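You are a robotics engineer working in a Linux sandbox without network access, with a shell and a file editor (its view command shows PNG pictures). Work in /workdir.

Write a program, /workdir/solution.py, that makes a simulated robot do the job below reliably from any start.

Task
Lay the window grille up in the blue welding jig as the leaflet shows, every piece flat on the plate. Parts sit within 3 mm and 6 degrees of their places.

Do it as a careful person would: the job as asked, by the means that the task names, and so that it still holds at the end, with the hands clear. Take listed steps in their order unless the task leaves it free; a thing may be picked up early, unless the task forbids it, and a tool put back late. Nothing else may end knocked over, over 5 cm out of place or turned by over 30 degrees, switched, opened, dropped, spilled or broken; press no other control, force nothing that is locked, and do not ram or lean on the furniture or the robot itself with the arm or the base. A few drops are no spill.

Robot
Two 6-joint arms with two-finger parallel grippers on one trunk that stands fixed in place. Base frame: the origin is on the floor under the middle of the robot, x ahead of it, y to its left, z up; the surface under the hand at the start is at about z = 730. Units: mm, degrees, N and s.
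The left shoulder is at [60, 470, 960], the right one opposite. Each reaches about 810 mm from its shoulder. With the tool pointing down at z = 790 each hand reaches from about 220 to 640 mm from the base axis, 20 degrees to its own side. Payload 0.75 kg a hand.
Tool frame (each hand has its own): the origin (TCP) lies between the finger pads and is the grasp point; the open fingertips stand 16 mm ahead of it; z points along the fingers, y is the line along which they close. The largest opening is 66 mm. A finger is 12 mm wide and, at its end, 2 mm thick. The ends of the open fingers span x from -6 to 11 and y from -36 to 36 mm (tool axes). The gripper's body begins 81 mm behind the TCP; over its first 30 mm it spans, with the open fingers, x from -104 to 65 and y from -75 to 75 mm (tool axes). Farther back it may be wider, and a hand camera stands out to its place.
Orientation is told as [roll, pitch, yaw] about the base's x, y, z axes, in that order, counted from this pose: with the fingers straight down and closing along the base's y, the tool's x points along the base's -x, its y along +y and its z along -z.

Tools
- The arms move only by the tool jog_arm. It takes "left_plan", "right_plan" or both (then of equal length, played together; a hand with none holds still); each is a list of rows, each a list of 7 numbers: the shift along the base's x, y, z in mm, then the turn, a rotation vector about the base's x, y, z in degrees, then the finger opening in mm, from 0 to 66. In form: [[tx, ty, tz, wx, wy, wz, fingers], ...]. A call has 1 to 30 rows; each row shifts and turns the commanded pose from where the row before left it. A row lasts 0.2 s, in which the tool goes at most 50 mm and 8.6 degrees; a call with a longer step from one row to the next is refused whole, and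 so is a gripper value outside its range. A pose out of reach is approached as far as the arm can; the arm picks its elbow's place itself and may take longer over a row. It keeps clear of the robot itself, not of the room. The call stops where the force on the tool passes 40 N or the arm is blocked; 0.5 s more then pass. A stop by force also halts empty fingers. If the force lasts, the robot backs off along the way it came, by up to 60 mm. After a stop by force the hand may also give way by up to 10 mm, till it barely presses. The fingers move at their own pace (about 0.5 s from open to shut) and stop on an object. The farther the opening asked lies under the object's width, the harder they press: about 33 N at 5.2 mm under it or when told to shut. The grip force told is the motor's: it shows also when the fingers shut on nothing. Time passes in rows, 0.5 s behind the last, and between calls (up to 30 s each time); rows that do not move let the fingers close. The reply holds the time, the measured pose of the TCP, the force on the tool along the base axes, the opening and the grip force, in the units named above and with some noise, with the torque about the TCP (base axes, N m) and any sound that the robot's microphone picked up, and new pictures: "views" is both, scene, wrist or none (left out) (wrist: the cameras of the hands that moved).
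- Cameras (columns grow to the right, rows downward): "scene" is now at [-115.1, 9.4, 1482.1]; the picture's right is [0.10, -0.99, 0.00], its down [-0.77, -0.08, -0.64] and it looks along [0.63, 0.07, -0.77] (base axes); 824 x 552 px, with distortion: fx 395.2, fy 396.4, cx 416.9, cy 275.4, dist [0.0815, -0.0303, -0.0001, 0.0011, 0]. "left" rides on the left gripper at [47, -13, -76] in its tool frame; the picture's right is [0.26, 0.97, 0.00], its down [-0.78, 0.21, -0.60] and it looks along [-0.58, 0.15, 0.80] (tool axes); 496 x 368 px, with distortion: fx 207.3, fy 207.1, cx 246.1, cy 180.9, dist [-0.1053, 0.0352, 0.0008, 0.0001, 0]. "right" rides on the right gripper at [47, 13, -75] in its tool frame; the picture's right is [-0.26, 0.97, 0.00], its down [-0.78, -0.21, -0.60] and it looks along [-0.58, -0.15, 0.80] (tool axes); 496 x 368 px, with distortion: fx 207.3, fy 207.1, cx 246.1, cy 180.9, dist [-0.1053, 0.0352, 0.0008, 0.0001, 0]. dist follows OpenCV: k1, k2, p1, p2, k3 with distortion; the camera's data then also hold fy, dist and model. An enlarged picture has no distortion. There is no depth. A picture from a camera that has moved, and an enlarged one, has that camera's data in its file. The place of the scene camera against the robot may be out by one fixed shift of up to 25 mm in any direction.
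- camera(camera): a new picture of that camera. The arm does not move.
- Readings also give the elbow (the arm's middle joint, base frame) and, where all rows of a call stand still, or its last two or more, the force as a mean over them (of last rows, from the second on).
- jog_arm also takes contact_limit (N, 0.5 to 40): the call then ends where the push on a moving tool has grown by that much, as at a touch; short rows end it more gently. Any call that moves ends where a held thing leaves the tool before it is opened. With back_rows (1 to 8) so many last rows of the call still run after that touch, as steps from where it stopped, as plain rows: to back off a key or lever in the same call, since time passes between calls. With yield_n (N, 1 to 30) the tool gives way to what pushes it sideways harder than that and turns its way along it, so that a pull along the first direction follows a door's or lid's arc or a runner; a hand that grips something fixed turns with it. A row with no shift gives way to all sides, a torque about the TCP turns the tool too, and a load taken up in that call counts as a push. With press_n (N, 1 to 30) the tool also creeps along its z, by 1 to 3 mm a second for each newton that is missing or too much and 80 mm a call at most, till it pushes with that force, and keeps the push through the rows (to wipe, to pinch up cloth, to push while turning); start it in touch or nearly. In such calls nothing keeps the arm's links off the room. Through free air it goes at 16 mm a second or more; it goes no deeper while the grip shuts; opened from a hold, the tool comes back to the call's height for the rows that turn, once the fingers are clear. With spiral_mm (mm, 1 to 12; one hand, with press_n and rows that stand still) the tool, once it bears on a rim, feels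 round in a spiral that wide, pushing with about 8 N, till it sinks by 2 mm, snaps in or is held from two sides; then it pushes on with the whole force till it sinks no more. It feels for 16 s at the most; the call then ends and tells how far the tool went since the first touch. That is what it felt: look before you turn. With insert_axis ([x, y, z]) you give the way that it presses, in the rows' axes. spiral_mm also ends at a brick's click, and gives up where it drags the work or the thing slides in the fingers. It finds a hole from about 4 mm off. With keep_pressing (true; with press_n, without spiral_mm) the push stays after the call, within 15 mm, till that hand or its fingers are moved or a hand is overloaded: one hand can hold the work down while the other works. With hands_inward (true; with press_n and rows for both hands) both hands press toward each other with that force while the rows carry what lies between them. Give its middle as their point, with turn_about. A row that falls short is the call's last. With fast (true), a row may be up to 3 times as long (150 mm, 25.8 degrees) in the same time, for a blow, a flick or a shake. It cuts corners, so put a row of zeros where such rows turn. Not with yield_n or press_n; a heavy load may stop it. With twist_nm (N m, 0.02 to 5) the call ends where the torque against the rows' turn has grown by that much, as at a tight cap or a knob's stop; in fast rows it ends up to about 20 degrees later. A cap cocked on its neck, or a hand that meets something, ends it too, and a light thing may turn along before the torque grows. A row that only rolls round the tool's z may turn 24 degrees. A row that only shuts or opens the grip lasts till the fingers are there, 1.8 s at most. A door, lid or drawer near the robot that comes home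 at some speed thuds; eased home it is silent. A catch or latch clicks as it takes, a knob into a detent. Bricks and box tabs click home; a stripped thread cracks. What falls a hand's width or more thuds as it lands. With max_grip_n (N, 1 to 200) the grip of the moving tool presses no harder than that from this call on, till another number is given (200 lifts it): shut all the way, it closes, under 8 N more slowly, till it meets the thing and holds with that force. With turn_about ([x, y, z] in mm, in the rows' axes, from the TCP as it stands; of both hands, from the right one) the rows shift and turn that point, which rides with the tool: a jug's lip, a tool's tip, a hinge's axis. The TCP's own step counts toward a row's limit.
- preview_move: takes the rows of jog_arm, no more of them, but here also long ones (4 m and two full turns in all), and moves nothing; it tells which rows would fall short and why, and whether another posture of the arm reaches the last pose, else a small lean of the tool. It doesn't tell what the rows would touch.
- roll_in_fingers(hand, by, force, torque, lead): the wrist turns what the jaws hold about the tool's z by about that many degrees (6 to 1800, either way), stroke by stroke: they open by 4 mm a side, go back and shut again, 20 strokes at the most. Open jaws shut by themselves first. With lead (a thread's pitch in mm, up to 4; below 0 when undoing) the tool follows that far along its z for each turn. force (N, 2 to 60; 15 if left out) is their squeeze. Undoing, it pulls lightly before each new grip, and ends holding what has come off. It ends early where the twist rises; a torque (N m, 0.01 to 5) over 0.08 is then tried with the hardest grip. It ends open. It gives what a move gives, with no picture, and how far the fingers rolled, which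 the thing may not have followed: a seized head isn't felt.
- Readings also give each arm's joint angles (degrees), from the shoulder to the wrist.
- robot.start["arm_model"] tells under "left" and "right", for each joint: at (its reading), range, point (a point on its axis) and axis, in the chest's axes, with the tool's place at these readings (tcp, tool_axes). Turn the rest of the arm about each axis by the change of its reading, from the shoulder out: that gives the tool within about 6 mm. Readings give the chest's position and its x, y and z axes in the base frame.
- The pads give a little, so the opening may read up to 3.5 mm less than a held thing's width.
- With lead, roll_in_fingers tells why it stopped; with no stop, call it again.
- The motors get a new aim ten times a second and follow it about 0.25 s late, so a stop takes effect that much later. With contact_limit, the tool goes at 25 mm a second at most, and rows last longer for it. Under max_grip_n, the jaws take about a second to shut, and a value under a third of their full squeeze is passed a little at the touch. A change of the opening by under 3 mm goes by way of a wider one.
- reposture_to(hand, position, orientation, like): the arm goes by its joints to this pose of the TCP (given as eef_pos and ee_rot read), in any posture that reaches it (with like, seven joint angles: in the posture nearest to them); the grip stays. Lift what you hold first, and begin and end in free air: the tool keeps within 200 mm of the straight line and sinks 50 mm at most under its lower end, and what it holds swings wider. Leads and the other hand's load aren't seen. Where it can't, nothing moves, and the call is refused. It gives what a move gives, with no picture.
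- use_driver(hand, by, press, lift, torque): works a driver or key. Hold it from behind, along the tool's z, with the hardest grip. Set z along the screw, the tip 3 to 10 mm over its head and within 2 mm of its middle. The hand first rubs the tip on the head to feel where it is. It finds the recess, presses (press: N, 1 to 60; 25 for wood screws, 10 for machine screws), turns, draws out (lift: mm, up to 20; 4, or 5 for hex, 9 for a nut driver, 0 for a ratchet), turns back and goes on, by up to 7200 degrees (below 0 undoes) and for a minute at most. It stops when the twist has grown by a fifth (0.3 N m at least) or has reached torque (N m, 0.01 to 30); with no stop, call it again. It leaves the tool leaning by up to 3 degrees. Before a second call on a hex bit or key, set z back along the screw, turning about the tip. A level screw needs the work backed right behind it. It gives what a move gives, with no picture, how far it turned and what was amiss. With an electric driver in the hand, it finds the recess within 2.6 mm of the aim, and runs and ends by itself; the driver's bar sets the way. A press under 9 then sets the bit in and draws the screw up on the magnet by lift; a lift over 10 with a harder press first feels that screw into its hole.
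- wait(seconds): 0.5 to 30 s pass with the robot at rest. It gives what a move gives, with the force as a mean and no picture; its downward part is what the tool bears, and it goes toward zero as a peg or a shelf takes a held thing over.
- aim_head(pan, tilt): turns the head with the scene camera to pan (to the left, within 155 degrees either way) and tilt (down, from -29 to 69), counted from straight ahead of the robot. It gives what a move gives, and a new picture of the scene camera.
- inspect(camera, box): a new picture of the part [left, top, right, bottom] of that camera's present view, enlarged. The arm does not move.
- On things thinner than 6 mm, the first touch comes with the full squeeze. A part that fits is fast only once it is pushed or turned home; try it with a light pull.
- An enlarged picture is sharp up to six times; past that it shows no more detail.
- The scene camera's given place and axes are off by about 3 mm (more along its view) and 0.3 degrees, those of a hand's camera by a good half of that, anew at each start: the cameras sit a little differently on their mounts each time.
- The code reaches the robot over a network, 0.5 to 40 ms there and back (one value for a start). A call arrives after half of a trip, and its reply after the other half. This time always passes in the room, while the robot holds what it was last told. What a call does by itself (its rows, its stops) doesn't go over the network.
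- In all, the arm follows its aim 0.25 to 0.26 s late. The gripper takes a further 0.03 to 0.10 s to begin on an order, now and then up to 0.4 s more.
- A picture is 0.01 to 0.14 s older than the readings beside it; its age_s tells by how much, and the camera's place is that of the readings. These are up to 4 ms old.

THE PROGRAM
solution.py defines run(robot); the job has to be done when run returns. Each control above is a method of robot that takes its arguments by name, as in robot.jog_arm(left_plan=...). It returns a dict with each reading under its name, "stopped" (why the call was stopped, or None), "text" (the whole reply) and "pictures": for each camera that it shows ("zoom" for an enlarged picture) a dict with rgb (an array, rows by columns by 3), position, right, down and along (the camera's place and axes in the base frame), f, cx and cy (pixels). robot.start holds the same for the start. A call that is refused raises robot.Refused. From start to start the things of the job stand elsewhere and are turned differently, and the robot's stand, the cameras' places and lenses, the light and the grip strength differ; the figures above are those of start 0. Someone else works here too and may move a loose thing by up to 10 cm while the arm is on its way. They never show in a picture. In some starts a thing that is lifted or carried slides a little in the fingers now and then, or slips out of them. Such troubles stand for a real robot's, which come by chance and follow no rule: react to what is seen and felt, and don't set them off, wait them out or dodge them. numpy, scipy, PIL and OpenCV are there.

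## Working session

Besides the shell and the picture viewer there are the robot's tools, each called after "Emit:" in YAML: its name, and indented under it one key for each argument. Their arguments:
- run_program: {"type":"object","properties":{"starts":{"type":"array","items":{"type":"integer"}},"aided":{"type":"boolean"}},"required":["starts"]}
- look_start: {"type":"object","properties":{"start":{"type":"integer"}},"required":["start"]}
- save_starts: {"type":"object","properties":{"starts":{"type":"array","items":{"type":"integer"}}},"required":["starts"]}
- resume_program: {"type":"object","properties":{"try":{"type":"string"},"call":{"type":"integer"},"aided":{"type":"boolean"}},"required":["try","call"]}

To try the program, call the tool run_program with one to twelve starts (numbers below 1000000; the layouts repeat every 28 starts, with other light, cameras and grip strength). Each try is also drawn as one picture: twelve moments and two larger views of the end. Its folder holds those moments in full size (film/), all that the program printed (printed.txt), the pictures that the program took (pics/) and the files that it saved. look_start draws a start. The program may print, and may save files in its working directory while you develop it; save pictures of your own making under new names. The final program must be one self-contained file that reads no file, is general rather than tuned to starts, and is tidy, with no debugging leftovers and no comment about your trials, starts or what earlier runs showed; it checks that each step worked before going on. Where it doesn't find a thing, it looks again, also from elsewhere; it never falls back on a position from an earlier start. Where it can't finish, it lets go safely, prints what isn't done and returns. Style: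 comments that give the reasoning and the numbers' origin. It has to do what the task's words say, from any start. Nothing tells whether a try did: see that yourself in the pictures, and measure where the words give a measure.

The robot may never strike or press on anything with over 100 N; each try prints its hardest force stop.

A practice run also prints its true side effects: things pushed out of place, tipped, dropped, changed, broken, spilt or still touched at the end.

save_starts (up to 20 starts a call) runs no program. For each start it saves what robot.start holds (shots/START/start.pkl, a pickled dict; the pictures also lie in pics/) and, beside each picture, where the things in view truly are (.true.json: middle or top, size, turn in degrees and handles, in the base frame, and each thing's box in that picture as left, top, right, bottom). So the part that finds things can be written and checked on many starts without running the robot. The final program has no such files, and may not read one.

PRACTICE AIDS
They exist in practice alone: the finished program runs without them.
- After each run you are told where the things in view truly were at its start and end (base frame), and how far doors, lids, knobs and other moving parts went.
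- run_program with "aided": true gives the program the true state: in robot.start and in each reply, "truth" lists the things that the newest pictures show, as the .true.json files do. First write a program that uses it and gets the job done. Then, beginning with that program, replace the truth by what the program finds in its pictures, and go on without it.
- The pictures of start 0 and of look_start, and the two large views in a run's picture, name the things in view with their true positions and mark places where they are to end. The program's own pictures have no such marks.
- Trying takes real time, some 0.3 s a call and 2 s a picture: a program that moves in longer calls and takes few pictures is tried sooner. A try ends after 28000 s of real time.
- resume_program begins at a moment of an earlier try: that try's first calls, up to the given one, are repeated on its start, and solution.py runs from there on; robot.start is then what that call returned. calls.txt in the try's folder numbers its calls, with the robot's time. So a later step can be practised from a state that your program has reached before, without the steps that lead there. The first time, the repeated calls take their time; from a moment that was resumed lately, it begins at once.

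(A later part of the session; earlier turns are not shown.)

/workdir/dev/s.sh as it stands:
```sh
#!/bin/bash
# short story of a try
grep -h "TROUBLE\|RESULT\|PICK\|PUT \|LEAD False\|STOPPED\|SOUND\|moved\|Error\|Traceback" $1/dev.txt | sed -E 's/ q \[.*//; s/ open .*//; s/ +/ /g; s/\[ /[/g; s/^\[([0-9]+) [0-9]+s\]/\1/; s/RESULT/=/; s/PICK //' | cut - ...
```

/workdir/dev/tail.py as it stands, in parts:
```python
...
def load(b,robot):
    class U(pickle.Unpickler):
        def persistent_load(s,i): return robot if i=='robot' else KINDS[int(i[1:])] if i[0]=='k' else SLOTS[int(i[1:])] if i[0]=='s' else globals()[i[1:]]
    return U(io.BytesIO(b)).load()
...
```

```bash
cd /workdir; python3 - <<'EOF'
import json
d=json.load(open('shots/0/pics/000_scene.true.json'))
print(d.keys())
for t in d['things']: print({k:v for k,v in t.items() if k!='box'})
for k in d:
    if k!='things': print(k,d[k])
EOF
sed -n 48,132p src/20_shapes.py; ls runs/025_start60/film
```

```text
dict_keys(['time_s', 'things'])
{'name': 'welding jig', 'centre': [578.0, 10.0, 754.0], 'size': [290.0, 250.0, 24.0], 'yaw': -90.0, 'tilt': 0, 'foot_top_z': [742.0, 766.0]}
{'name': 'long mitred tube', 'centre': [713.0, 346.0, 752.0], 'size': [238.0, 20.0, 20.0], 'yaw': -98.0, 'tilt': 0, 'foot_top_z': [742.0, 762.0]}
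{'name': 'long mitred tube', 'centre': [469.0, 375.0, 752.0], 'size': [238.0, 20.0, 20.0], 'yaw': 89.0, 'tilt': 0, 'foot_top_z': [742.0, 762.0]}
{'name': 'short mitred tube', 'centre': [562.0, 340.0, 752.0], 'size': [197.0, 20.0, 20.0], 'yaw': -91.0, 'tilt': 0, 'foot_top_z': [742.0, 762.0]}
{'name': 'short mitred tube', 'centre': [374.0, 232.0, 752.0], 'size': [197.0, 20.0, 20.0], 'yaw': 61.0, 'tilt': 0, 'foot_top_z': [742.0, 762.0]}
{'name': 'square-cut tube', 'centre': [620.0, 307.0, 752.0], 'size': [157.0, 20.0, 20.0], 'yaw': -90.0, 'tilt': 0, 'foot_top_z': [742.0, 762.0]}
{'name': 'square-cut tube', 'centre': [663.0, 359.0, 752.0], 'size': [157.0, 20.0, 20.0], 'yaw': -89.0, 'tilt': 0, 'foot_top_z': [742.0, 762.0]}
{'name': 'round hoop', 'centre': [410.0, -357.0, 752.0], 'size': [52.0, 52.0, 20.0], 'yaw': -23.0, 'tilt': 0, 'foot_top_z': [742.0, 762.0]}
{'name': 'round hoop', 'centre': [657.0, -373.0, 752.0], 'size': [52.0, 52.0, 20.0], 'yaw': 86.0, 'tilt': 0, 'foot_top_z': [742.0, 762.0]}
{'name': 'round hoop', 'centre': [496.0, -428.0, 749.0], 'size': [52.0, 52.0, 20.0], 'yaw': -14.0, 'tilt': 24, 'foot_top_z': [727.0, 772.0]}
{'name': 'round hoop', 'centre': [619.0, -453.0, 740.0], 'size': [52.0, 52.0, 20.0], 'yaw': -22.0, 'tilt': 0, 'foot_top_z': [730.0, 750.0]}
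{'name': 'brass square', 'centre': [381.0, 8.0, 752.0], 'size': [38.0, 38.0, 20.0], 'yaw': -133.0, 'tilt': 0, 'foot_top_z': [742.0, 762.0]}
{'name': 'brass square', 'centre': [597.0, -243.0, 752.0], 'size': [38.0, 38.0, 20.0], 'yaw': 115.0, 'tilt': 0, 'foot_top_z': [742.0, 762.0]}
{'name': 'brass oval', 'centre': [320.0, -95.0, 740.0], 'size': [52.0, 78.0, 20.0], 'yaw': -29.0, 'tilt': 0, 'foot_top_z': [730.0, 750.0]}
{'name': 'brass oval', 'centre': [512.0, -181.0, 752.0], 'size': [52.0, 78.0, 20.0], 'yaw': 86.0, 'tilt': 0, 'foot_top_z': [742.0, 762.0]}
{'name': 'white job board', 'centre': [563.0, 10.0, 736.0], 'size': [860.0, 400.0, 12.0], 'yaw': -90.0, 'tilt': 0, 'foot_top_z': [730.0, 742.0]}
time_s 0.0
        reach = np.outer(length / 2 - mitred * (10 - section[:, 1]), [1, 0, 0])
        return section - reach, section + reach

    solids = [np.concatenate(ends(np.r_[corners([0], (-10, 10), (-8.75, 8.75)), corners([0], (-8.75, 8.75), (-10, 10))]))]
    # The bore's edges at the ends keep the outline from being mistaken for them.
    mouths = [[mouth[i - 1], mouth[i], unit(np.array([sign, -mitred, 0])), -unit((mouth[i - 1] + mouth[i]) * [0, 1, 1])]
              for sign, mouth in zip((-1, 1), ends(np.c_[np.zeros(4), square(8.5)])) for i in range(4)]
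    return Shape(solids, np.r_[Shape(solids).edges, mouths])


def ring_shape(outer, inner):
    """A strip 20 mm high between two anticlockwise outlines."""
    up, solids, edges = np.array([0, 0, 1.0]), [], []
    loops = [np.c_[outline, np.zeros(len(outline))] for outline in (outer, inner)]
    for i in range(len(outer)):
        solids.append([loop[k] + up * z for loop in loops for k in (i - 1, i) for z in (-10, 10)])
        for loop, out in zip(loops, (1, -1)):
            before, a, b = loop[i - 2], loop[i - 1], loop[i]
            wall = out * unit(np.cross(b - a, up))
            edges += [[a + up * z, b + up * z, wall, np.sign(z) * up] for z in (-10, 10)]
            edges.append([a - up * 10, a + up * 10, wall, out * unit(np.cross(a - before, up))])
    return Shape(solids, edges)


def ellipse(a, b, count=40):
    angles = np.arange(count) * 2 * np.pi / count
    return np.c_[a * np.cos(angles), b * np.sin(angles)]


def square(half):
    return np.array([[1, 1], [-1, 1], [-1, -1], [1, -1]]) * half


def box_shape(x, y, z):
    return Shape([corners(x, y, z)])


def pin_shape(radius, height):
    rings = [(1, 0), (1, height - radius), (0.8, height - 0.4 * radius), (0.35, height - 0.06 * radius)]
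    return Shape([np.concatenate([np.c_[ellipse(radius * k, radius * k, 10), np.full(10, z)]
                                  for k, z in rings])])


class Kind:
    """A sort of part. Its frame is in its middle, with z up when it lies as it has to."""

    def __init__(self, name, count, shape, width, spins, rolls=(0, 180)):
        self.name, self.count, self.shape, self.width = name, count, shape, width
        self.is_tube = width == 20
        self.is_mitred = self.is_tube and len(spins) == 1
        self.is_round = len(spins) > 4
        self.spins = np.array([turn(z=angle) for angle in spins])
        self.flips = np.array([turn(y=angle) if self.is_mitred else turn(x=angle) for angle in rolls])
        self.body = [(shape, np.eye(4))]

    def upright(self, pose):
        """Of the poses that look the same, the one whose z points up the most."""
        alike = pose @ self.flips
        return alike[np.argmax(alike[:, 2, 2])]


LONG = Kind("long mitred tube", 2, tube_shape(238.3, True), 20, [0])
SHORT = Kind("short mitred tube", 2, tube_shape(197.3, True), 20, [0])
BAR = Kind("square-cut tube", 2, tube_shape(157, False), 20, [0, 180], (0, 90, 180, 270))
SQUARE = Kind("brass square", 2, ring_shape(square(18.7), square(17)), 38, [0, 90, 180, 270])
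HOOP = Kind("round hoop", 4, ring_shape(ellipse(25.85, 25.85), ellipse(24, 24)), 52, range(0, 360, 15))
OVAL = Kind("brass oval", 2, ring_shape(ellipse(38.85, 25.85), ellipse(37, 24)), 52, [0, 180])
KINDS = [LONG, SHORT, BAR, SQUARE, HOOP, OVAL]           # in the order of the leaflet's steps

# The jig's frame is in the middle of the plate's top, with x along its long side. Plate and job
# board are each 12 mm thick; the board's frame is in the middle of its top.
SLAB = 12.0
SIGNS = list(itertools.product((-1, 1), (-1, 1)))
PLATE = Shape([np.r_[corners((-145, 145), (-125, 125), (-SLAB, -1)),
                     corners((-144.2, 144.2), (-124.2, 124.2), [0])]])
BLOCK = Shape([np.r_[corners((-18, 18), (-7, 7), (0, 8)), corners((-14, 14), (-3, 3), [12])]])
STOP_PIN, SQUARE_PIN = pin_shape(2.5, 8.2), pin_shape(2.0, 7.3)
BLOCK_PLACES = ([shift(i * 98.2, j * 107.05) for i, j in SIGNS]
                + [shift(i * 127.4, j * 77.9) @ turn(z=90) for i, j in SIGNS])
JIG = ([(PLATE, np.eye(4))] + [(BLOCK, place) for place in BLOCK_PLACES]
       + [(STOP_PIN, shift(i * x, j * 76.4)) for i, j in SIGNS for x in (23.6, 49.5, 96.75)]
       + [(SQUARE_PIN, shift(i * 73.1, j * 18.57)) for i, j in SIGNS])
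BOARD_HALF = np.array([430.0, 200.0])
BOARD = [(box_shape((-430, 430), (-200, 200), (-SLAB, 0)), np.eye(4))]

00_0s.png
01_74s.png
02_103s.png
03_166s.png
04_259s.png
05_366s.png
06_452s.png
07_624s.png
08_876s.png
09_1138s.png
10_1262s.png
11_1457s.png
```

View /workdir/runs/025_start60/film.png

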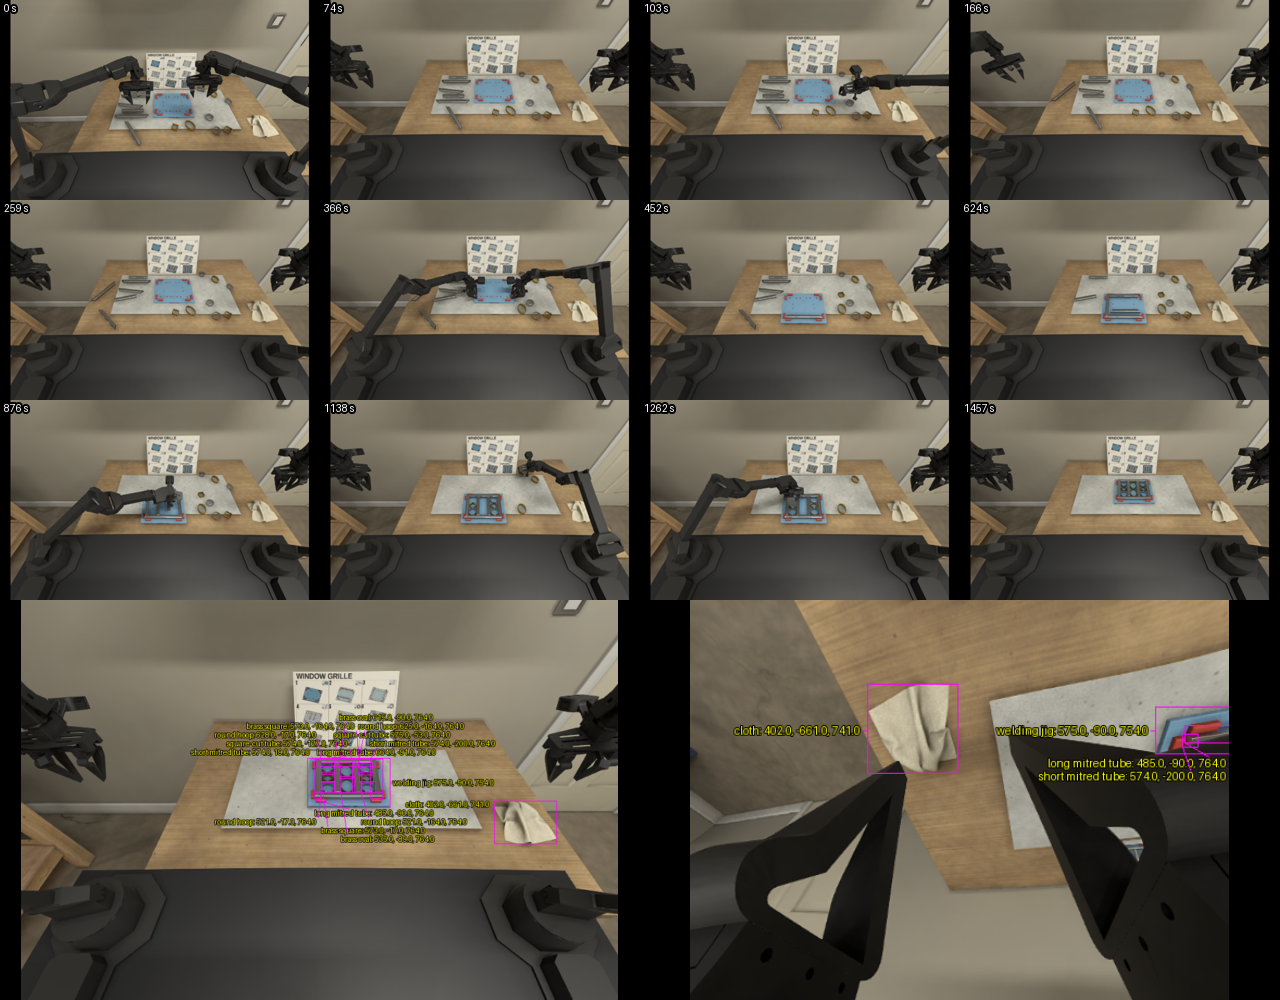

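```bash
cd /workdir; cat > dev/an6.py <<'EOF'
import sys,re,numpy as np
np.set_printoptions(suppress=True,precision=1,linewidth=200,floatmode='fixed',sign=' ')
kind=sys.argv[1]
num=lambda s:np.array(re.findall(r'-?\d+\.?\d*',s),float)
for d in sys.argv[2:]:
    for l in open(d+'/dev.txt'):
        b=re.findall(r'\[([^\]]*)\]',l)
        if ' LAY ' in l: side=l.split()[3]; slot=num(b[1]); sd=num(b[2]); n=0
        if 'in hand: off' in l: off=num(b[1]); n+=1
        if 'slide' in l and ' F ' in l: miss=num(b[1])
        if 'tip in part' in l: lean=l.split()[-1]
        if 'LEAD True' in l: m=miss; ln=lean
        if 'RESULT '+kind in l: r=num(b[2]); print(d[-2:],side[0],slot,sd,n-1,'off',off[[0,1,2,5]],'miss',m[:3],'->',r[:2],'dY %.1f'%(r[1]-off[1]),ln)
EOF
python3 dev/an6.py SQUARE runs/025_start* runs/024_start6[359] runs/023_start4*
```

```text
60 r [-73.2   0.0] [-1.0  0.0] 1 off [ 0.4  0.2 -0.1  0.2] miss [ 0.4 -0.9  0.4] -> [ 0.7 -1.6] dY -1.8 5.6
60 r [ 73.2   0.0] [-1.0  0.0] 1 off [-0.7 -0.2 -0.9 -0.4] miss [-0.3  0.8  0.3] -> [-0.9  1.8] dY 2.0 -22.8
61 r [-73.2   0.0] [-1.0  0.0] 1 off [-0.2  0.6  1.5  0.1] miss [ 0.4  0.3 -0.8] -> [ 0.3  0.3] dY -0.3 5.6
61 r [ 73.2   0.0] [-1.0  0.0] 1 off [-0.3  0.5 -0.5 -0.3] miss [ 0.2 -0.1  0.1] -> [-0.1  0.7] dY 0.2 -26.7
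71 r [ 73.2   0.0] [ 1.0  0.0] 2 off [-0.4  0.4  0.7  0.8] miss [ 0.0  0.4 -0.3] -> [-0.5  0.5] dY 0.1 5.7
71 r [-73.2   0.0] [ 1.0  0.0] 1 off [-0.7  0.2  0.8 -0.1] miss [-0.2 -0.6 -0.8] -> [ 1.0  1.3] dY 1.1 -20.9
75 r [-73.2   0.0] [-1.0  0.0] 3 off [-0.1 -0.5 -1.4  1.0] miss [-1.3 -0.5 -1.7] -> [ 0.4 -0.5] dY 0.0 4.8
75 r [ 73.2   0.0] [-1.0  0.0] 2 off [ 0.9  0.8 -1.9  0.5] miss [ 1.0 -0.2  2.6] -> [-1.0  2.7] dY 1.9 -25.8
75 l [ 73.2   0.0] [ 1.0  0.0] 3 off [ 0.5  0.7 -2.3  0.2] miss [-0.3  1.6 -0.8] -> [-0.2  1.8] dY 1.1 10.2
77 r [-73.2   0.0] [-1.0  0.0] 1 off [-0.3  0.9 -1.3  0.7] miss [ 0.9  0.2  0.9] -> [ 0.3  1.4] dY 0.5 5.5
77 r [ 73.2   0.0] [-1.0  0.0] 1 off [ 0.7 -0.3 -1.1  0.3] miss [ 0.4 -0.1  1.0] -> [-0.7  2.7] dY 3.0 -26.1
77 l [ 73.2   0.0] [ 1.0  0.0] 3 off [ 0.4  0.3 -0.2 -0.5] miss [-0.7  0.2 -0.1] -> [ 0.3  0.0] dY -0.3 4.6
63 r [-73.2   0.0] [-1.0  0.0] 1 off [ 0.5 -0.2  0.2  0.2] miss [ 0.3  0.1  0.3] -> [-0.7  1.9] dY 2.1 5.7
63 r [ 73.2   0.0] [-1.0  0.0] 2 off [ 1.1 -1.0  0.1 -0.3] miss [-1.2 -1.0  0.2] -> [ 0.1  1.7] dY 2.7 -26.9
65 r [-73.2   0.0] [-1.0  0.0] 1 off [ 0.7  0.9  1.2  0.3] miss [ 0.0 -0.4 -0.2] -> [-0.6 -1.7] dY -2.6 5.4
65 r [ 73.2   0.0] [-1.0  0.0] 1 off [ 0.6 -0.4  0.2  0.0] miss [-0.1 -0.0  0.3] -> [ 0.4 -0.5] dY -0.1 23.9
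69 r [-73.2   0.0] [-1.0  0.0] 2 off [-0.1  0.8 -0.8 -0.0] miss [-0.5 -0.1 -0.1] -> [ 0.6  1.5] dY 0.7 6.2
69 r [ 73.2   0.0] [-1.0  0.0] 1 off [ 0.2 -0.8 -1.5 -0.5] miss [ 0.6  0.7  0.3] -> [-0.6 -1.3] dY -0.5 -20.3
40 r [-73.2   0.0] [-1.0  0.0] 1 off [ 0.2  0.1 -1.3  0.3] miss [ 0.7 -0.4  1.0] -> [ 0.9  0.4] dY 0.3 5.7
40 r [ 73.2   0.0] [-1.0  0.0] 1 off [ 0.8 -0.3 -0.6 -0.2] miss [ 0.8 -0.7 -0.0] -> [-0.7  2.2] dY 2.5 -26.2
```

```bash
cd /workdir; python3 dev/an6.py HOOP runs/025_start* runs/024_start6[359] | awk '{print}' | sed -E 's/ +/ /g; s/\[ /[/g; s/miss \[[^]]*\]//'
```

```text
60 r [-73.2 53.0] [-0.7 0.7] 1 off [1.0 -0.6 2.3 -0.2]  -> [0.7 -1.1] dY -0.5 5.5
60 r [-73.2 -53.0] [-0.7 -0.7] 1 off [-0.9 2.2 -0.4 0.2]  -> [-0.3 1.9] dY -0.3 11.9
60 r [73.2 53.0] [-0.7 0.7] 1 off [-0.1 -0.2 0.2 0.2]  -> [0.1 -0.3] dY -0.1 11.1
60 r [73.2 -53.0] [-0.7 -0.7] 1 off [1.1 -0.3 -0.9 -0.2]  -> [0.4 3.3] dY 3.6 -40.0
60 l [73.2 -53.0] [0.7 -0.7] 3 off [-0.1 -0.3 -0.2 0.1]  -> [0.2 -0.6] dY -0.3 14.0
61 r [-73.2 53.0] [-0.7 0.7] 1 off [0.3 -0.4 -0.5 -0.2]  -> [0.0 -0.5] dY -0.1 4.5
61 r [-73.2 -53.0] [-0.7 -0.7] 1 off [0.2 -0.1 1.3 0.2]  -> [0.1 -0.2] dY -0.1 5.1
61 r [73.2 53.0] [-0.7 0.7] 1 off [-0.2 -0.1 0.2 0.2]  -> [-0.6 0.0] dY 0.1 13.4
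61 r [73.2 -53.0] [-0.7 -0.7] 1 off [-0.5 0.2 -0.7 -0.3]  -> [0.7 2.8] dY 2.6 -36.5
61 l [73.2 -53.0] [0.7 -0.7] 1 off [0.9 -1.1 0.8 -0.1]  -> [-0.6 -1.0] dY 0.1 9.8
71 r [73.2 53.0] [-0.7 0.7] 1 off [-0.8 0.5 0.0 0.0]  -> [-0.8 0.5] dY 0.0 2.9
71 r [-73.2 53.0] [0.7 0.7] 1 off [-0.2 0.0 0.8 -0.5]  -> [-1.2 0.3] dY 0.3 4.2
71 r [73.2 -53.0] [0.7 -0.7] 1 off [-0.8 -0.4 1.1 -0.2]  -> [-0.8 0.1] dY 0.5 9.0
71 r [-73.2 -53.0] [0.7 -0.7] 1 off [0.5 1.6 -2.2 -0.0]  -> [0.0 1.1] dY -0.5 -41.2
75 r [-73.2 53.0] [-0.7 0.7] 1 off [0.6 -0.7 1.5 -0.2]  -> [0.6 0.0] dY 0.7 2.3
75 r [-73.2 -53.0] [-0.7 -0.7] 1 off [-0.4 0.1 -1.9 -0.2]  -> [0.3 1.0] dY 0.9 10.2
75 r [73.2 53.0] [-0.7 0.7] 1 off [-0.0 -0.2 1.2 0.1]  -> [-0.0 0.0] dY 0.2 16.2
75 r [73.2 -53.0] [-0.7 -0.7] 1 off [1.1 -0.4 2.1 -0.0]  -> [-0.7 1.5] dY 1.9 -30.8
77 r [-73.2 53.0] [-0.7 0.7] 1 off [-0.1 0.2 0.2 0.3]  -> [-0.3 0.1] dY -0.1 5.4
77 r [-73.2 -53.0] [-0.7 -0.7] 1 off [0.0 1.6 -0.7 0.3]  -> [-0.1 2.4] dY 0.8 10.3
77 r [73.2 53.0] [-0.7 0.7] 1 off [-0.7 -1.2 -1.1 0.1]  -> [-0.6 -3.1] dY -1.9 19.2
77 r [73.2 53.0] [-0.7 0.7] 1 off [-0.3 0.5 0.2 0.1]  -> [-0.7 -0.1] dY -0.6 20.0
77 l [73.2 -53.0] [0.7 -0.7] 7 off [-0.6 -0.8 2.4 0.5]  -> [-1.1 2.3] dY 3.1 26.2
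77 l [73.2 -53.0] [0.7 -0.7] 1 off [0.6 2.4 1.4 0.1]  -> [0.6 2.0] dY -0.4 4.5
63 r [-73.2 53.0] [-0.7 0.7] 1 off [-0.6 0.7 0.4 0.5]  -> [0.4 0.3] dY -0.4 5.1
63 r [-73.2 -53.0] [-0.7 -0.7] 1 off [0.5 -0.5 1.4 0.1]  -> [-0.0 1.1] dY 1.6 6.2
63 r [73.2 53.0] [-0.7 0.7] 1 off [-0.6 -0.1 -0.0 -0.2]  -> [-0.2 -0.4] dY -0.3 15.1
63 r [73.2 -53.0] [-0.7 -0.7] 1 off [-1.3 1.9 -0.3 -0.0]  -> [-0.9 2.6] dY 0.7 -30.8
63 l [73.2 -53.0] [0.7 -0.7] 1 off [0.6 0.6 -2.7 -0.3]  -> [1.1 0.5] dY -0.1 3.7
65 r [-73.2 53.0] [-0.7 0.7] 1 off [0.4 -0.6 1.6 0.4]  -> [0.4 -1.0] dY -0.4 5.2
65 l [73.2 53.0] [0.7 0.7] 1 off [0.7 0.1 1.9 0.5]  -> [0.3 0.1] dY 0.0 3.9
65 r [-73.2 -53.0] [-0.7 -0.7] 1 off [-0.2 0.9 1.7 0.4]  -> [0.2 0.6] dY -0.3 5.7
65 r [73.2 -53.0] [-0.7 -0.7] 1 off [-0.4 -0.1 -0.9 0.3]  -> [0.6 1.7] dY 1.8 -34.7
69 r [-73.2 -53.0] [0.7 -0.7] 1 off [0.4 0.2 -0.2 -0.1]  -> [0.3 0.7] dY 0.5 5.1
69 r [73.2 -53.0] [-0.7 -0.7] 1 off [-0.6 -0.7 -1.5 0.1]  -> [-0.9 -0.3] dY 0.4 3.8
69 r [-73.2 53.0] [-0.7 0.7] 1 off [-0.5 0.5 -0.5 -0.1]  -> [-0.3 0.2] dY -0.3 10.2
69 l [73.2 53.0] [0.7 0.7] 2 off [-1.0 0.6 -0.3 -1.3]  -> [-0.1 -0.5] dY -1.1 9.6
```

```bash
cd /workdir; R() { awk -F'[][ ]' -v a=$2 -v b=$3 '$2>=a && $2<=b' runs/$1/dev.txt | sed -E 's/ +/ /g; s/\[ /[/g; s/ sd \[[^]]*\]//; s/^\[([0-9]+) [0-9]+s\]/\1/' | cut -c1-150; }; R 025_start60 375 423
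```

```text
376 fit grasp s [80] seen 365 d [-0.6 -0.5 0.7 2.6 1.9 -0.3] #45
376 tip in part [0.6 -0.7 -3.6] roll 1.9 lean 2.4
376 LAY right SHORT [-109.8 0.0] side [-1.0 0.0] q [39.9 52.0 67.4 8.9 63.9 37.9]
378 travel miss [0.3 0.7 1.5 0.1 0.0 -0.1]
380 jig: hand s0.88 seen 350 arm-world [-0.3 0.6 0.7 0.0 0.0 0.1] jig [428.0 -11.6 89.9]
380 fit grasp s [76 69] seen 692 d [-1.4 0.0 0.1 0.3 -2.2 0.1] #46
380 tip in part [-0.7 -0.7 -3.7] roll 1.6 lean 4.7
380 in hand: off [-4.7 1.2 35.0 -2.3 -0.2 0.1] top 39.9
381 slide 1 miss [0.0 -0.4 0.3 0.4 -0.2 0.0] F [-9.1 -6.3 0.4] w 19.4
382 slide 1 miss [0.1 -0.0 0.5 -0.0 0.1 -0.1] F [1.2 1.5 1.5] w 19.4
383 slide 1 miss [0.1 0.5 0.0 -0.2 -0.0 0.1] F [-1.1 -0.7 1.3] w 19.4
384 slide 3 miss [0.6 -1.0 -0.9 -0.3 -0.1 0.1] F [-1.8 -0.7 3.2] w 19.4
386 jig: hand s0.75 seen 310 arm-world [-0.0 0.6 0.4 -0.0 0.0 0.1] jig [427.9 -11.6 89.9]
386 fit grasp s [72 66] seen 625 d [1.6 0.3 1.7 -0.4 -2.3 0.6] #47
386 tip in part [1.1 -0.4 -5.4] roll 2.0 lean 7.0
386 in hand: off [1.2 -1.0 3.2 -2.4 -0.0 0.6] top 8.2
387 slide 1 miss [-0.9 -1.0 -0.6 -0.1 0.1 -0.4] F [1.9 2.2 2.2] w 19.4
389 jig: hand s0.83 seen 288 arm-world [-0.1 0.5 0.1 -0.0 0.0 0.1] jig [428.0 -11.6 89.9]
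389 fit grasp s [76 65] seen 518 d [-0.1 -0.1 0.5 -1.4 -0.5 0.0] #48
389 tip in part [1.1 -0.6 -5.9] roll 3.3 lean 7.5
389 in hand: off [1.1 -0.9 1.4 -3.0 1.2 0.5] top 7.7
390 slide 1 miss [-0.8 -1.0 -0.7 0.1 0.1 -0.4] F [1.4 1.4 2.7] w 19.4
392 jig: hand s0.84 seen 275 arm-world [-0.1 0.4 -0.1 -0.0 0.1 0.1] jig [427.9 -11.6 89.9]
392 fit grasp s [75 64] seen 505 d [-0.0 -0.1 0.1 -0.6 -0.0 0.1] #49
392 tip in part [1.1 -0.8 -5.9] roll 4.0 lean 7.5
392 in hand: off [1.1 -0.9 0.8 -3.2 1.9 0.5] top 7.5
393 slide 1 miss [-0.7 -1.0 -0.7 0.1 -0.0 -0.1] F [3.8 3.0 3.7] w 19.4
395 jig: hand s0.82 seen 285 arm-world [0.1 0.3 -0.1 -0.0 0.0 0.1] jig [427.9 -11.7 89.9]
395 fit grasp s [76 63] seen 495 d [0.0 -0.0 0.0 -0.4 0.2 0.3] #50
395 tip in part [1.1 -0.8 -6.0] roll 4.3 lean 7.3
395 in hand: off [1.1 -0.6 0.6 -3.0 2.3 0.4] top 7.0
396 slide 1 miss [-0.3 -1.2 -0.3 0.0 -0.0 -0.1] F [4.9 5.5 3.4] w 19.4
398 jig: hand s0.87 seen 288 arm-world [0.0 0.4 0.1 -0.0 0.0 0.1] jig [427.9 -11.7 89.9]
398 fit grasp s [78 63] seen 480 d [0.0 -0.0 -0.1 -0.1 0.0 0.4] #51
398 tip in part [1.1 -0.9 -5.9] roll 4.4 lean 7.3
398 in hand: off [1.1 -0.7 0.1 -3.0 2.4 0.5] top 6.5
398 LEAD False
400 travel miss [0.5 0.4 1.0 0.2 -0.0 -0.3]
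402 jig: hand s0.93 seen 342 arm-world [-0.4 -0.1 0.3 0.0 0.0 0.1] jig [427.9 -11.6 89.9]
402 fit grasp s [69 71] seen 705 d [0.2 0.2 -0.4 2.4 0.6 -0.1] #52
402 tip in part [1.2 -0.4 -5.5] roll 2.0 lean 6.7
402 in hand: off [-3.8 -0.1 35.3 0.6 -2.1 0.1] top 37.5
403 slide 1 miss [0.9 -0.4 0.5 -0.1 -0.1 -0.1] F [-5.5 -5.4 1.1] w 19.4
404 slide 1 miss [-1.8 -0.4 -0.7 0.2 0.4 0.1] F [-4.1 -5.1 1.1] w 19.4
405 slide 1 miss [0.0 1.4 0.8 -0.1 -0.1 0.4] F [0.0 0.8 2.6] w 19.4
406 slide 1 miss [-1.2 0.8 -0.2 0.1 -0.0 -0.2] F [-8.1 -6.2 1.2] w 19.4
407 slide 1 miss [1.1 0.3 1.4 0.3 -0.1 -0.1] F [2.4 0.9 0.8] w 19.4
408 slide 1 miss [0.2 -0.6 0.4 0.1 0.1 0.0] F [-3.3 -2.2 -0.4] w 19.4
409 slide 3 miss [0.2 -1.5 -2.5 -0.2 0.0 -0.2] F [-1.9 -3.4 3.9] w 19.4
411 jig: hand s0.80 seen 292 arm-world [-0.1 0.2 0.4 -0.0 0.0 0.1] jig [427.9 -11.6 89.8]
411 fit grasp s [76 68] seen 562 d [-0.8 -0.1 0.4 -1.1 -2.2 0.1] #53
411 tip in part [0.6 -0.5 -5.8] roll 3.0 lean 8.9
411 in hand: off [1.0 1.2 2.7 -2.3 0.8 0.4] top 7.7
412 slide 1 miss [1.3 -1.3 -0.3 0.0 -0.0 -0.3] F [-1.5 -0.5 3.2] w 19.4
414 jig: hand s0.77 seen 282 arm-world [0.0 0.2 -0.1 -0.0 0.0 0.1] jig [427.9 -11.6 89.8]
414 fit grasp s [77 56] seen 505 d [0.7 -0.1 0.1 -1.0 -0.3 0.0] #54
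414 tip in part [1.3 -0.8 -5.9] roll 4.0 lean 9.2
414 in hand: off [1.1 0.6 0.8 -2.6 1.8 0.4] top 6.4
415 slide 1 miss [0.3 -1.4 0.0 -0.1 0.0 -0.2] F [2.6 1.6 2.4] w 19.4
417 jig: hand s0.74 seen 282 arm-world [-0.2 0.3 0.2 -0.0 0.0 0.1] jig [427.9 -11.6 89.8]
417 fit grasp s [76 61] seen 485 d [0.0 -0.0 -0.1 -0.3 -0.1 0.0] #55
417 tip in part [1.4 -0.9 -5.8] roll 4.3 lean 9.4
417 in hand: off [1.2 -0.1 -0.1 -2.8 2.0 0.3] top 6.0
418 slide 1 miss [-0.0 -1.1 0.7 -0.0 0.0 -0.2] F [-0.5 1.0 1.7] w 19.4
420 jig: hand s0.77 seen 272 arm-world [-0.3 0.3 0.2 -0.0 0.0 0.0] jig [427.9 -11.6 89.8]
420 fit grasp s [78 58] seen 470 d [-0.0 0.0 -0.1 0.1 -0.3 0.3] #56
420 tip in part [1.4 -0.8 -5.7] roll 4.1 lean 9.7
420 in hand: off [1.2 -0.1 -0.6 -3.2 1.8 0.4] top 6.1
421 slide 1 miss [0.2 -1.1 0.5 0.0 -0.2 -0.4] F [-5.1 -3.9 -1.2] w 19.4
423 jig: hand s0.75 seen 282 arm-world [0.0 0.4 -0.0 -0.0 0.0 0.1] jig [427.9 -11.6 89.8]
423 fit grasp s [74 62] seen 480 d [0.0 -0.0 -0.0 -0.0 0.2 0.0] #57
423 tip in part [1.4 -0.9 -5.7] roll 4.2 lean 9.5
423 in hand: off [1.1 0.2 -0.2 -2.9 1.9 0.4] top 5.9
423 LEAD False
```

View /workdir/runs/025_start60/f051.jpg

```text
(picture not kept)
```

```bash
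cd /workdir; cat > dev/r.sh <<'EOF'
#!/bin/bash
awk -F'[][ ]' -v a=$2 -v b=$3 '$2>=a && $2<=b' /workdir/runs/$1/dev.txt | sed -E 's/ +/ /g; s/\[ /[/g; s/ sd \[[^]]*\]//; s/^\[([0-9]+) [0-9]+s\]/\1/' | grep -v "${4:-zzzz}" | cut -c1-150
EOF
chmod +x dev/r.sh; dev/r.sh 025_start60 838 909 "jig: hand\|tip in\|slide\|travel"; echo; dev/r.sh 025_start77 424 448 "jig: hand\|travel"; echo;  dev/r.sh 025_start77 183 250 "jig: hand\|travel\|slide\|slots\|fingers"
```

```text
841 fingers 0 -> 51.1 grip 32.3
843 fit grasp s [72] seen 555 d [-0.4 0.1 -0.0 -0.7 0.2 0.7] #140
843 LAY right OVAL [0.0 39.7] side [-0.7 0.7] q [51.5 56.9 58.5 8.6 57.6 50.2]
846 fit grasp s [69 70] seen 860 d [-0.1 -0.1 -0.7 0.2 -1.0 0.0] #141
846 in hand: off [3.5 -0.4 26.5 -9.5 -8.7 0.4] top 46.2
854 fit grasp s [73 65] seen 840 d [0.1 0.0 0.1 -0.2 0.9 0.0] #142
854 in hand: off [2.4 -2.6 6.4 0.4 -0.2 -0.3] top 19.2
857 fit grasp s [75 62] seen 869 d [-0.1 0.1 0.2 -0.1 0.2 -0.2] #143
857 in hand: off [0.3 -0.4 6.1 0.4 -0.2 -0.4] top 18.9
860 fit grasp s [73 62] seen 834 d [0.1 -0.0 0.1 0.4 -0.2 0.2] #144
860 in hand: off [0.5 -0.1 5.5 0.1 -1.0 0.2] top 18.4
863 fit grasp s [73 60] seen 840 d [-0.0 -0.0 0.0 0.1 -0.1 -0.0] #145
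863 in hand: off [0.4 -0.1 5.5 0.2 -1.1 0.1] top 18.5
866 fit grasp s [76 61] seen 845 d [-0.1 0.0 0.1 0.1 -0.2 -0.2] #146
866 in hand: off [-0.1 0.2 5.5 0.3 -1.3 -0.4] top 18.6
866 LEAD False
870 fit grasp s [68 61] seen 863 d [0.2 -0.1 -0.1 0.2 0.1 0.0] #147
870 in hand: off [1.9 -2.8 28.7 -8.3 -8.7 0.0] top 47.8
878 fit grasp s [76 58] seen 847 d [-0.1 -0.0 0.1 -0.0 0.2 -0.1] #148
878 in hand: off [0.3 -0.8 5.8 -0.1 -0.4 -0.0] top 18.5
881 fit grasp s [75 57] seen 851 d [-0.0 0.1 0.1 0.1 0.1 -0.1] #149
881 in hand: off [-0.3 -0.2 5.9 0.3 -0.2 -0.2] top 18.6
884 fit grasp s [75 60] seen 849 d [0.1 -0.1 -0.2 -0.2 -0.1 0.0] #150
884 in hand: off [0.4 -0.5 5.9 0.3 -0.0 -0.1] top 18.6
887 fit grasp s [76 60] seen 849 d [-0.1 0.1 0.1 0.0 -0.1 0.1] #151
887 in hand: off [0.1 0.2 6.0 0.4 0.2 -0.0] top 18.8
890 fit grasp s [74 61] seen 851 d [0.1 -0.1 -0.2 -0.2 0.0 0.0] #152
890 in hand: off [0.6 -0.5 6.0 0.5 0.5 0.2] top 18.9
890 LEAD False
894 fit grasp s [67 62] seen 858 d [-0.0 0.0 -0.1 0.2 -0.2 0.1] #153
894 in hand: off [2.9 -2.5 28.5 -8.7 -8.7 0.3] top 47.8
899 fit grasp s [76 47] seen 854 d [-0.1 0.1 0.5 0.3 0.7 -0.3] #154
899 in hand: off [-0.6 -1.1 4.3 0.5 0.1 -0.2] top 17.1
902 fit grasp s [75 50] seen 858 d [-0.0 0.0 0.1 0.1 0.1 -0.1] #155
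902 in hand: off [-0.6 -1.5 4.4 0.6 0.2 -0.5] top 17.3
905 fit grasp s [76 53] seen 845 d [0.1 0.0 -0.0 -0.3 0.2 -0.1] #156
905 in hand: off [-0.6 -2.0 3.9 0.7 0.3 -0.1] top 16.9
905 LEAD True
906 fingers 59.8 -> 59.9 grip 0.0
909 fit laid s [84 51] seen 684 d [-0.1 1.2 0.2 -0.1 0.0 -1.8] #157
909 fit laid s [82 58] seen 669 d [-0.1 1.1 -5.4 -1.7 -1.7 -1.0] #158
909 RESULT OVAL ok [1.2 1.8 0.2] [1.2 0.1 0.2]
909 checkpoint
909 PICK right OVAL(709,-436,767 y-170 t0) roll 0 lean -20 w52 open 66 tip [0.0 0.0 0.0] q [-0.0 71.4 37.8 9.1 53.0 -12.5]

424 fingers 0 -> 19.7 grip 32.9
426 fit grasp s [75] seen 370 d [0.3 0.7 -1.5 -0.4 0.2 0.4] #60
426 tip in part [2.3 -0.2 -2.0] roll 0.2 lean 0.4
426 LAY left BAR [36.6 0.0] side [0.0 1.0] q [-52.2 62.3 49.2 7.7 65.2 127.2]
429 fit grasp s [72 67] seen 528 d [3.9 0.3 1.3 -0.2 0.9 -0.4] #61
429 tip in part [6.2 0.1 -3.2] roll -0.0 lean 1.3
429 in hand: off [-0.2 -3.7 41.3 -3.0 -0.5 -0.5] top 46.5
430 slide 1 miss [-1.5 -1.0 -0.5 0.3 -0.0 0.1] F [9.7 -11.5 -5.0] w 19.7
431 slide 1 miss [-0.9 -0.5 -1.2 0.0 -0.1 -0.1] F [-7.4 11.4 0.9] w 19.7
432 slide 1 miss [-0.2 -0.5 1.8 0.2 0.3 -0.0] F [2.5 -2.4 0.8] w 19.7
433 slide 1 miss [-0.1 0.8 -1.3 -0.0 0.1 0.0] F [-7.8 11.3 1.4] w 19.7
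434 slide 1 miss [0.6 0.8 -1.1 0.3 0.1 0.1] F [0.1 -1.6 1.2] w 19.7
435 slide 3 miss [-1.9 -1.9 0.7 -0.1 -0.3 -0.4] F [-9.3 11.4 0.8] w 19.7
436 slide 1 miss [-0.2 1.3 -1.3 0.3 0.2 0.0] F [-5.2 7.3 0.9] w 19.7
437 slide 1 miss [-0.1 -0.9 0.2 -0.3 0.2 0.3] F [-8.2 9.6 0.9] w 19.7
438 slide 1 miss [0.0 -0.3 0.2 -0.2 -0.2 0.0] F [-7.4 7.5 1.0] w 19.7
439 slide 1 miss [-0.8 -2.2 -0.9 -0.2 -0.1 -0.2] F [-4.0 5.7 5.1] w 19.2
441 fit grasp s [70 56] seen 440 d [-0.4 0.0 0.3 -0.7 0.6 -0.4] #62
441 tip in part [5.8 0.1 -3.5] roll -0.7 lean 1.9
441 in hand: off [-0.6 -0.7 0.3 0.7 0.6 -0.2] top 2.3
441 LEAD True
442 fingers 33.2 -> 33.4 grip 0.2
448 fit laid s [53 57] seen 818 d [-1.2 -0.6 0.2 -0.0 -0.1 -0.2] #63
448 fit laid s [65 67] seen 790 d [-1.4 0.1 -3.2 4.7 -1.5 -0.2] #64
448 RESULT BAR BAD [1.4 0.2 4.6] [0.1 1.4 1.8]
448 checkpoint
448 PICK left BAR(424,43,784 y180 t5) roll 0 lean -5 w20 open 35 tip [0.0 0.0 -3.0] q [-53.4 67.5 42.8 12.2 69.5 -55.3]

183 fit laid s [74 82] seen 982 d [0.5 0.2 -0.7 0.1 0.2 -0.0] #16
183 fit laid s [70 85] seen 1015 d [0.4 0.2 -6.1 0.2 1.9 0.0] #17
183 RESULT LONG ok [0.6 0.0 -0.5] [0.2 -0.5 -0.7]
183 checkpoint
183 PICK left LONG(644,368,772 y75 t1) roll 0 lean 25 w20 open 35 tip [0.0 0.0 2.0] q [-20.3 80.1 22.9 28.8 80.3 80.5]
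186 fit before grasp s [76] seen 555 d [5.4 -1.4 -3.6 0.3 -2.6 0.5] #18
196 fit grasp s [72] seen 382 d [0.7 -0.1 0.9 1.1 2.3 0.4] #19
196 tip in part [0.1 0.8 3.1] roll 2.5 lean 24.5
196 PUTTING left roll 3
198 fit grasp s [74] seen 378 d [0.1 -0.0 1.4 -1.3 0.0 -0.1] #20
198 tip in part [0.1 0.9 1.7] roll 2.5 lean 25.8
202 PUT LONG(520,297,770 y90 t0)
211 survey jig [425.8 6.6 772.0 0.1 0.1 89.9] 14 SHORT(319,317,758 y-83 t0) SHORT(565,304,770 y-90 t0) BAR(769,318,768 y-137 t11) OVAL(681,-302,770 y-
211 checkpoint
211 PICK left LONG(517,299,770 y90 t0) roll 0 lean 25 w20 open 35 tip [0.0 0.0 -3.0] q [-31.5 63.6 58.0 26.1 72.9 50.3]
214 fit before grasp s [77] seen 548 d [4.5 -0.0 -3.4 0.1 -2.0 0.4] #21
222 fit grasp s [70] seen 372 d [0.9 -0.1 0.7 2.3 2.5 0.2] #22
222 tip in part [-1.4 0.8 -2.9] roll 2.5 lean 22.7
222 PUTTING left roll 3
224 fit grasp s [74] seen 362 d [0.0 0.1 0.6 -2.1 -0.1 -0.2] #23
224 tip in part [-1.4 0.8 -3.5] roll 2.4 lean 24.8
228 PUT LONG(498,296,770 y90 t0)
237 survey jig [425.8 6.6 772.0 0.1 0.1 89.9] 14 SHORT(319,317,758 y-83 t0) SHORT(565,304,770 y-90 t0) BAR(769,318,768 y-137 t11) OVAL(681,-302,770 y-
237 checkpoint
237 PICK left LONG(497,296,770 y89 t0) roll 0 lean 25 w20 open 35 tip [0.0 0.0 -3.0] q [-32.9 60.6 64.2 26.3 70.2 48.3]
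240 fit before grasp s [77] seen 548 d [4.4 -0.1 -3.5 0.1 -2.3 0.3] #24
248 fit grasp s [77] seen 378 d [0.1 -0.0 2.8 0.4 -1.4 0.2] #25
248 tip in part [-0.2 0.3 -5.1] roll -1.3 lean 24.5
248 LAY left LONG [0.0 -89.5] side [0.0 -1.0] q [-40.4 75.1 29.1 -17.0 60.4 -121.6]
```

```bash
cd /workdir; for s in 61 71 75; do echo == $s; dev/s.sh runs/025_start$s 100 | grep -v "= .* ok" | sed -E 's/ roll 0//; s/ w(20|52|38)$//' | tr '\n' ';'; echo; done
```

```text
== 61
40 left SHORT(346,128,752 y86 t90) lean 5;63 PUT SHORT(487,479,752 y-180 t0);73 right OVAL(395,-89,764 y51 t0) lean 5;88 PUT OVAL(518,-224,764 y30 t0);119 moved [427.5 11.2 765.7 0.1 0.1 90.1];130 left LONG(474,313,764 y-90 t0) lean 5;161 RAKE left LONG(745,266,764 y-93 t0) slant 45 pull [-57.4 0.0] tip [-91.9 39.0 -1.0];182 RAKE left LONG(720,265,764 y-80 t0) slant 30 pull [-28.6 0.0] tip [-64.2 32.5 -1.0];199 left LONG(706,264,764 y-73 t0) roll -15 lean 20;216 PUT LONG(499,305,764 y-105 t0);225 left LONG(498,307,764 y-105 t0) lean 20;264 left SHORT(492,482,752 y-179 t0) lean 5;294 left SHORT(578,312,764 y-90 t0) lean 5;307 STOPPED jog_arm stopped in row 7 (left hand): the held thing left the tool; the commanded pose i;307 TROUBLE the arm was stopped: stopped in row 7 (left hand): the held thing left the tool; the com;312 TROUBLE the short mitred tube does not show in the hand;314 TROUBLE the short mitred tube does not show in the hand;323 left SHORT(580,314,764 y-90 t0) lean 5;341 PUT SHORT(391,-23,776 y-90 t0);351 right SHORT(395,-22,776 y-90 t0) lean 5;384 left BAR(353,330,761 y-150 t7) lean 5;422 left BAR(641,357,764 y110 t0) lean -15;455 right SQUARE(448,-267,764 y28 t0) lean 5;478 right SQUARE(405,-351,764 y36 t0) lean -25;506 right HOOP(542,-345,764 y-2 t0) lean 5;531 right HOOP(348,-263,752 y-29 t1) lean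 5;560 right HOOP(638,-458,752 y-53 t0) lean 15;588 right HOOP(760,-304,764 y98 t0) lean -35;600 STOPPED jog_arm stopped in row 7 (right hand): the held thing left the tool; the commanded pose ;600 TROUBLE the arm was stopped: stopped in row 7 (right hand): the held thing left the tool; the co;602 TROUBLE the round hoop does not show in the hand;611 right HOOP(758,-303,764 y98 t0) lean -35;640 = HOOP BAD [2.8 0.0 -0.1] [0.7 2.8 -0.2];640 left HOOP(478,86,775 y90 t0) lean 5 w2;660 PUT HOOP(553,291,764 y120 t0);669 left HOOP(556,289,764 y120 t0) lean 10;696 right OVAL(520,-223,764 y31 t0) lean 5;724 right OVAL(641,-219,764 y63 t0) lean 20;783 moved [588.2 15.8 765.7 0.2 0.1 90.1];
== 71
40 right HOOP(315,-139,755 y-113 t0) lean 5;55 PUT HOOP(416,-201,767 y-128 t0);87 moved [409.4 0.3 769.2 0.1 0.0 179.5];98 left LONG(462,316,767 y-90 t0) lean 5;138 RAKE left LONG(672,316,767 y-90 t0) slant 24 pull [-57.1 0.0] tip [-30.1 27.0 -1.0];156 left LONG(629,313,767 y-70 t0) lean 10;174 PUT LONG(392,40,780 y-180 t0);183 right LONG(389,42,779 y-180 t0) lean 10;220 left SHORT(412,316,767 y-90 t0) lean 5;256 left SHORT(567,316,768 y-90 t0) lean -35;285 left BAR(342,275,755 y-83 t0) lean 5;316 RAKE left BAR(757,329,768 y-79 t0) slant 48 pull [-143.3 0.0] tip [-41.2 44.1 -1.0];337 left BAR(676,333,767 y-34 t0) lean 15;371 right SQUARE(451,-347,767 y166 t0) lean 5;401 right SQUARE(352,-303,765 y139 t22) lean -20;431 right HOOP(418,-200,768 y-127 t0) lean 5;456 right HOOP(542,-371,767 y28 t0) lean 5;479 right HOOP(612,-451,755 y143 t0) lean 10;504 right HOOP(750,-279,767 y-92 t0) lean -40;511 TROUBLE the fingers do not get down beside the round hoop;521 right HOOP(750,-279,767 y-92 t0) lean -35;527 TROUBLE the fingers do not get down beside the round hoop;537 right HOOP(750,-279,767 y-92 t0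) lean -40;561 right OVAL(513,-192,767 y1 t1) lean 5;585 right OVAL(585,-279,768 y174 t0) lean 15;649 moved [529.4 1.5 769.3 0.3 -0.0 172.0];
== 75
40 left BAR(472,213,759 y-110 t0) lean 5;62 PUT BAR(501,286,759 y-105 t0);72 left LONG(343,4,756 y71 t10) lean 5;90 PUT LONG(418,293,759 y60 t0);100 right SQUARE(304,-153,747 y129 t0) lean 5;115 PUT SQUARE(389,-347,759 y75 t0);145 moved [428.5 -12.9 760.5 0.1 0.1 89.4];156 left LONG(420,290,759 y60 t0) lean 5;158 TROUBLE the long mitred tube is not where it was;169 left LONG(438,265,759 y59 t0) lean 5;213 RAKE left LONG(670,322,759 y-81 t0) slant 24 pull [-28.6 0.0] tip [-85.5 29.7 -1.0];233 left LONG(659,322,759 y-75 t0) lean -40;269 left SHORT(365,344,759 y-108 t2) lean 5;314 = SHORT BAD [2.6 0.1 -0.2] [-0.6 2.5 -0.3];314 left SHORT(425,98,770 y0 t0) lean 10;356 left SHORT(558,256,759 y-90 t0) lean 5;376 PUT SHORT(269,-4,746 y-90 t0);393 = closer LONG BAD [3.4 0.0 -0.4];393 right LONG(339,-15,770 y90 t1) lean 10;423 right SHORT(271,-2,747 y-90 t0) lean 5;462 left BAR(502,283,759 y-105 t0) lean -0;500 left BAR(610,255,759 y90 t0) lean -25;534 right SQUARE(392,-346,759 y75 t0) lean 5;564 right SQUARE(486,-224,758 y6 t0) lean -25;595 = SQUARE BAD [2.8 1.3 0.0] [-1.0 2.7 -0.0];595 left SQUARE(425,61,770 y136 t0) lean 20 w2;617 PUT SQUARE(438,204,759 y165 t0);626 left SQUARE(437,203,759 y166 t0) lean 10;657 right HOOP(409,-283,759 y180 t0) lean 5;685 right HOOP(402,-424,759 y26 t1) lean 10;713 right HOOP(515,-341,759 y49 t0) lean 15;739 right HOOP(677,-236,759 y-126 t0) lean -30;765 right OVAL(321,-316,747 y103 t1) lean 5;791 RAKE right OVAL(761,-329,756 y-178 t17) slant 51 pull [-55.6 -14.9] tip [-9.5 -2.8 9.1];809 right OVAL(727,-340,759 y-175 t0) lean -35;875 moved [565.9 -41.1 760.5 0.1 0.1 89.5];
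```

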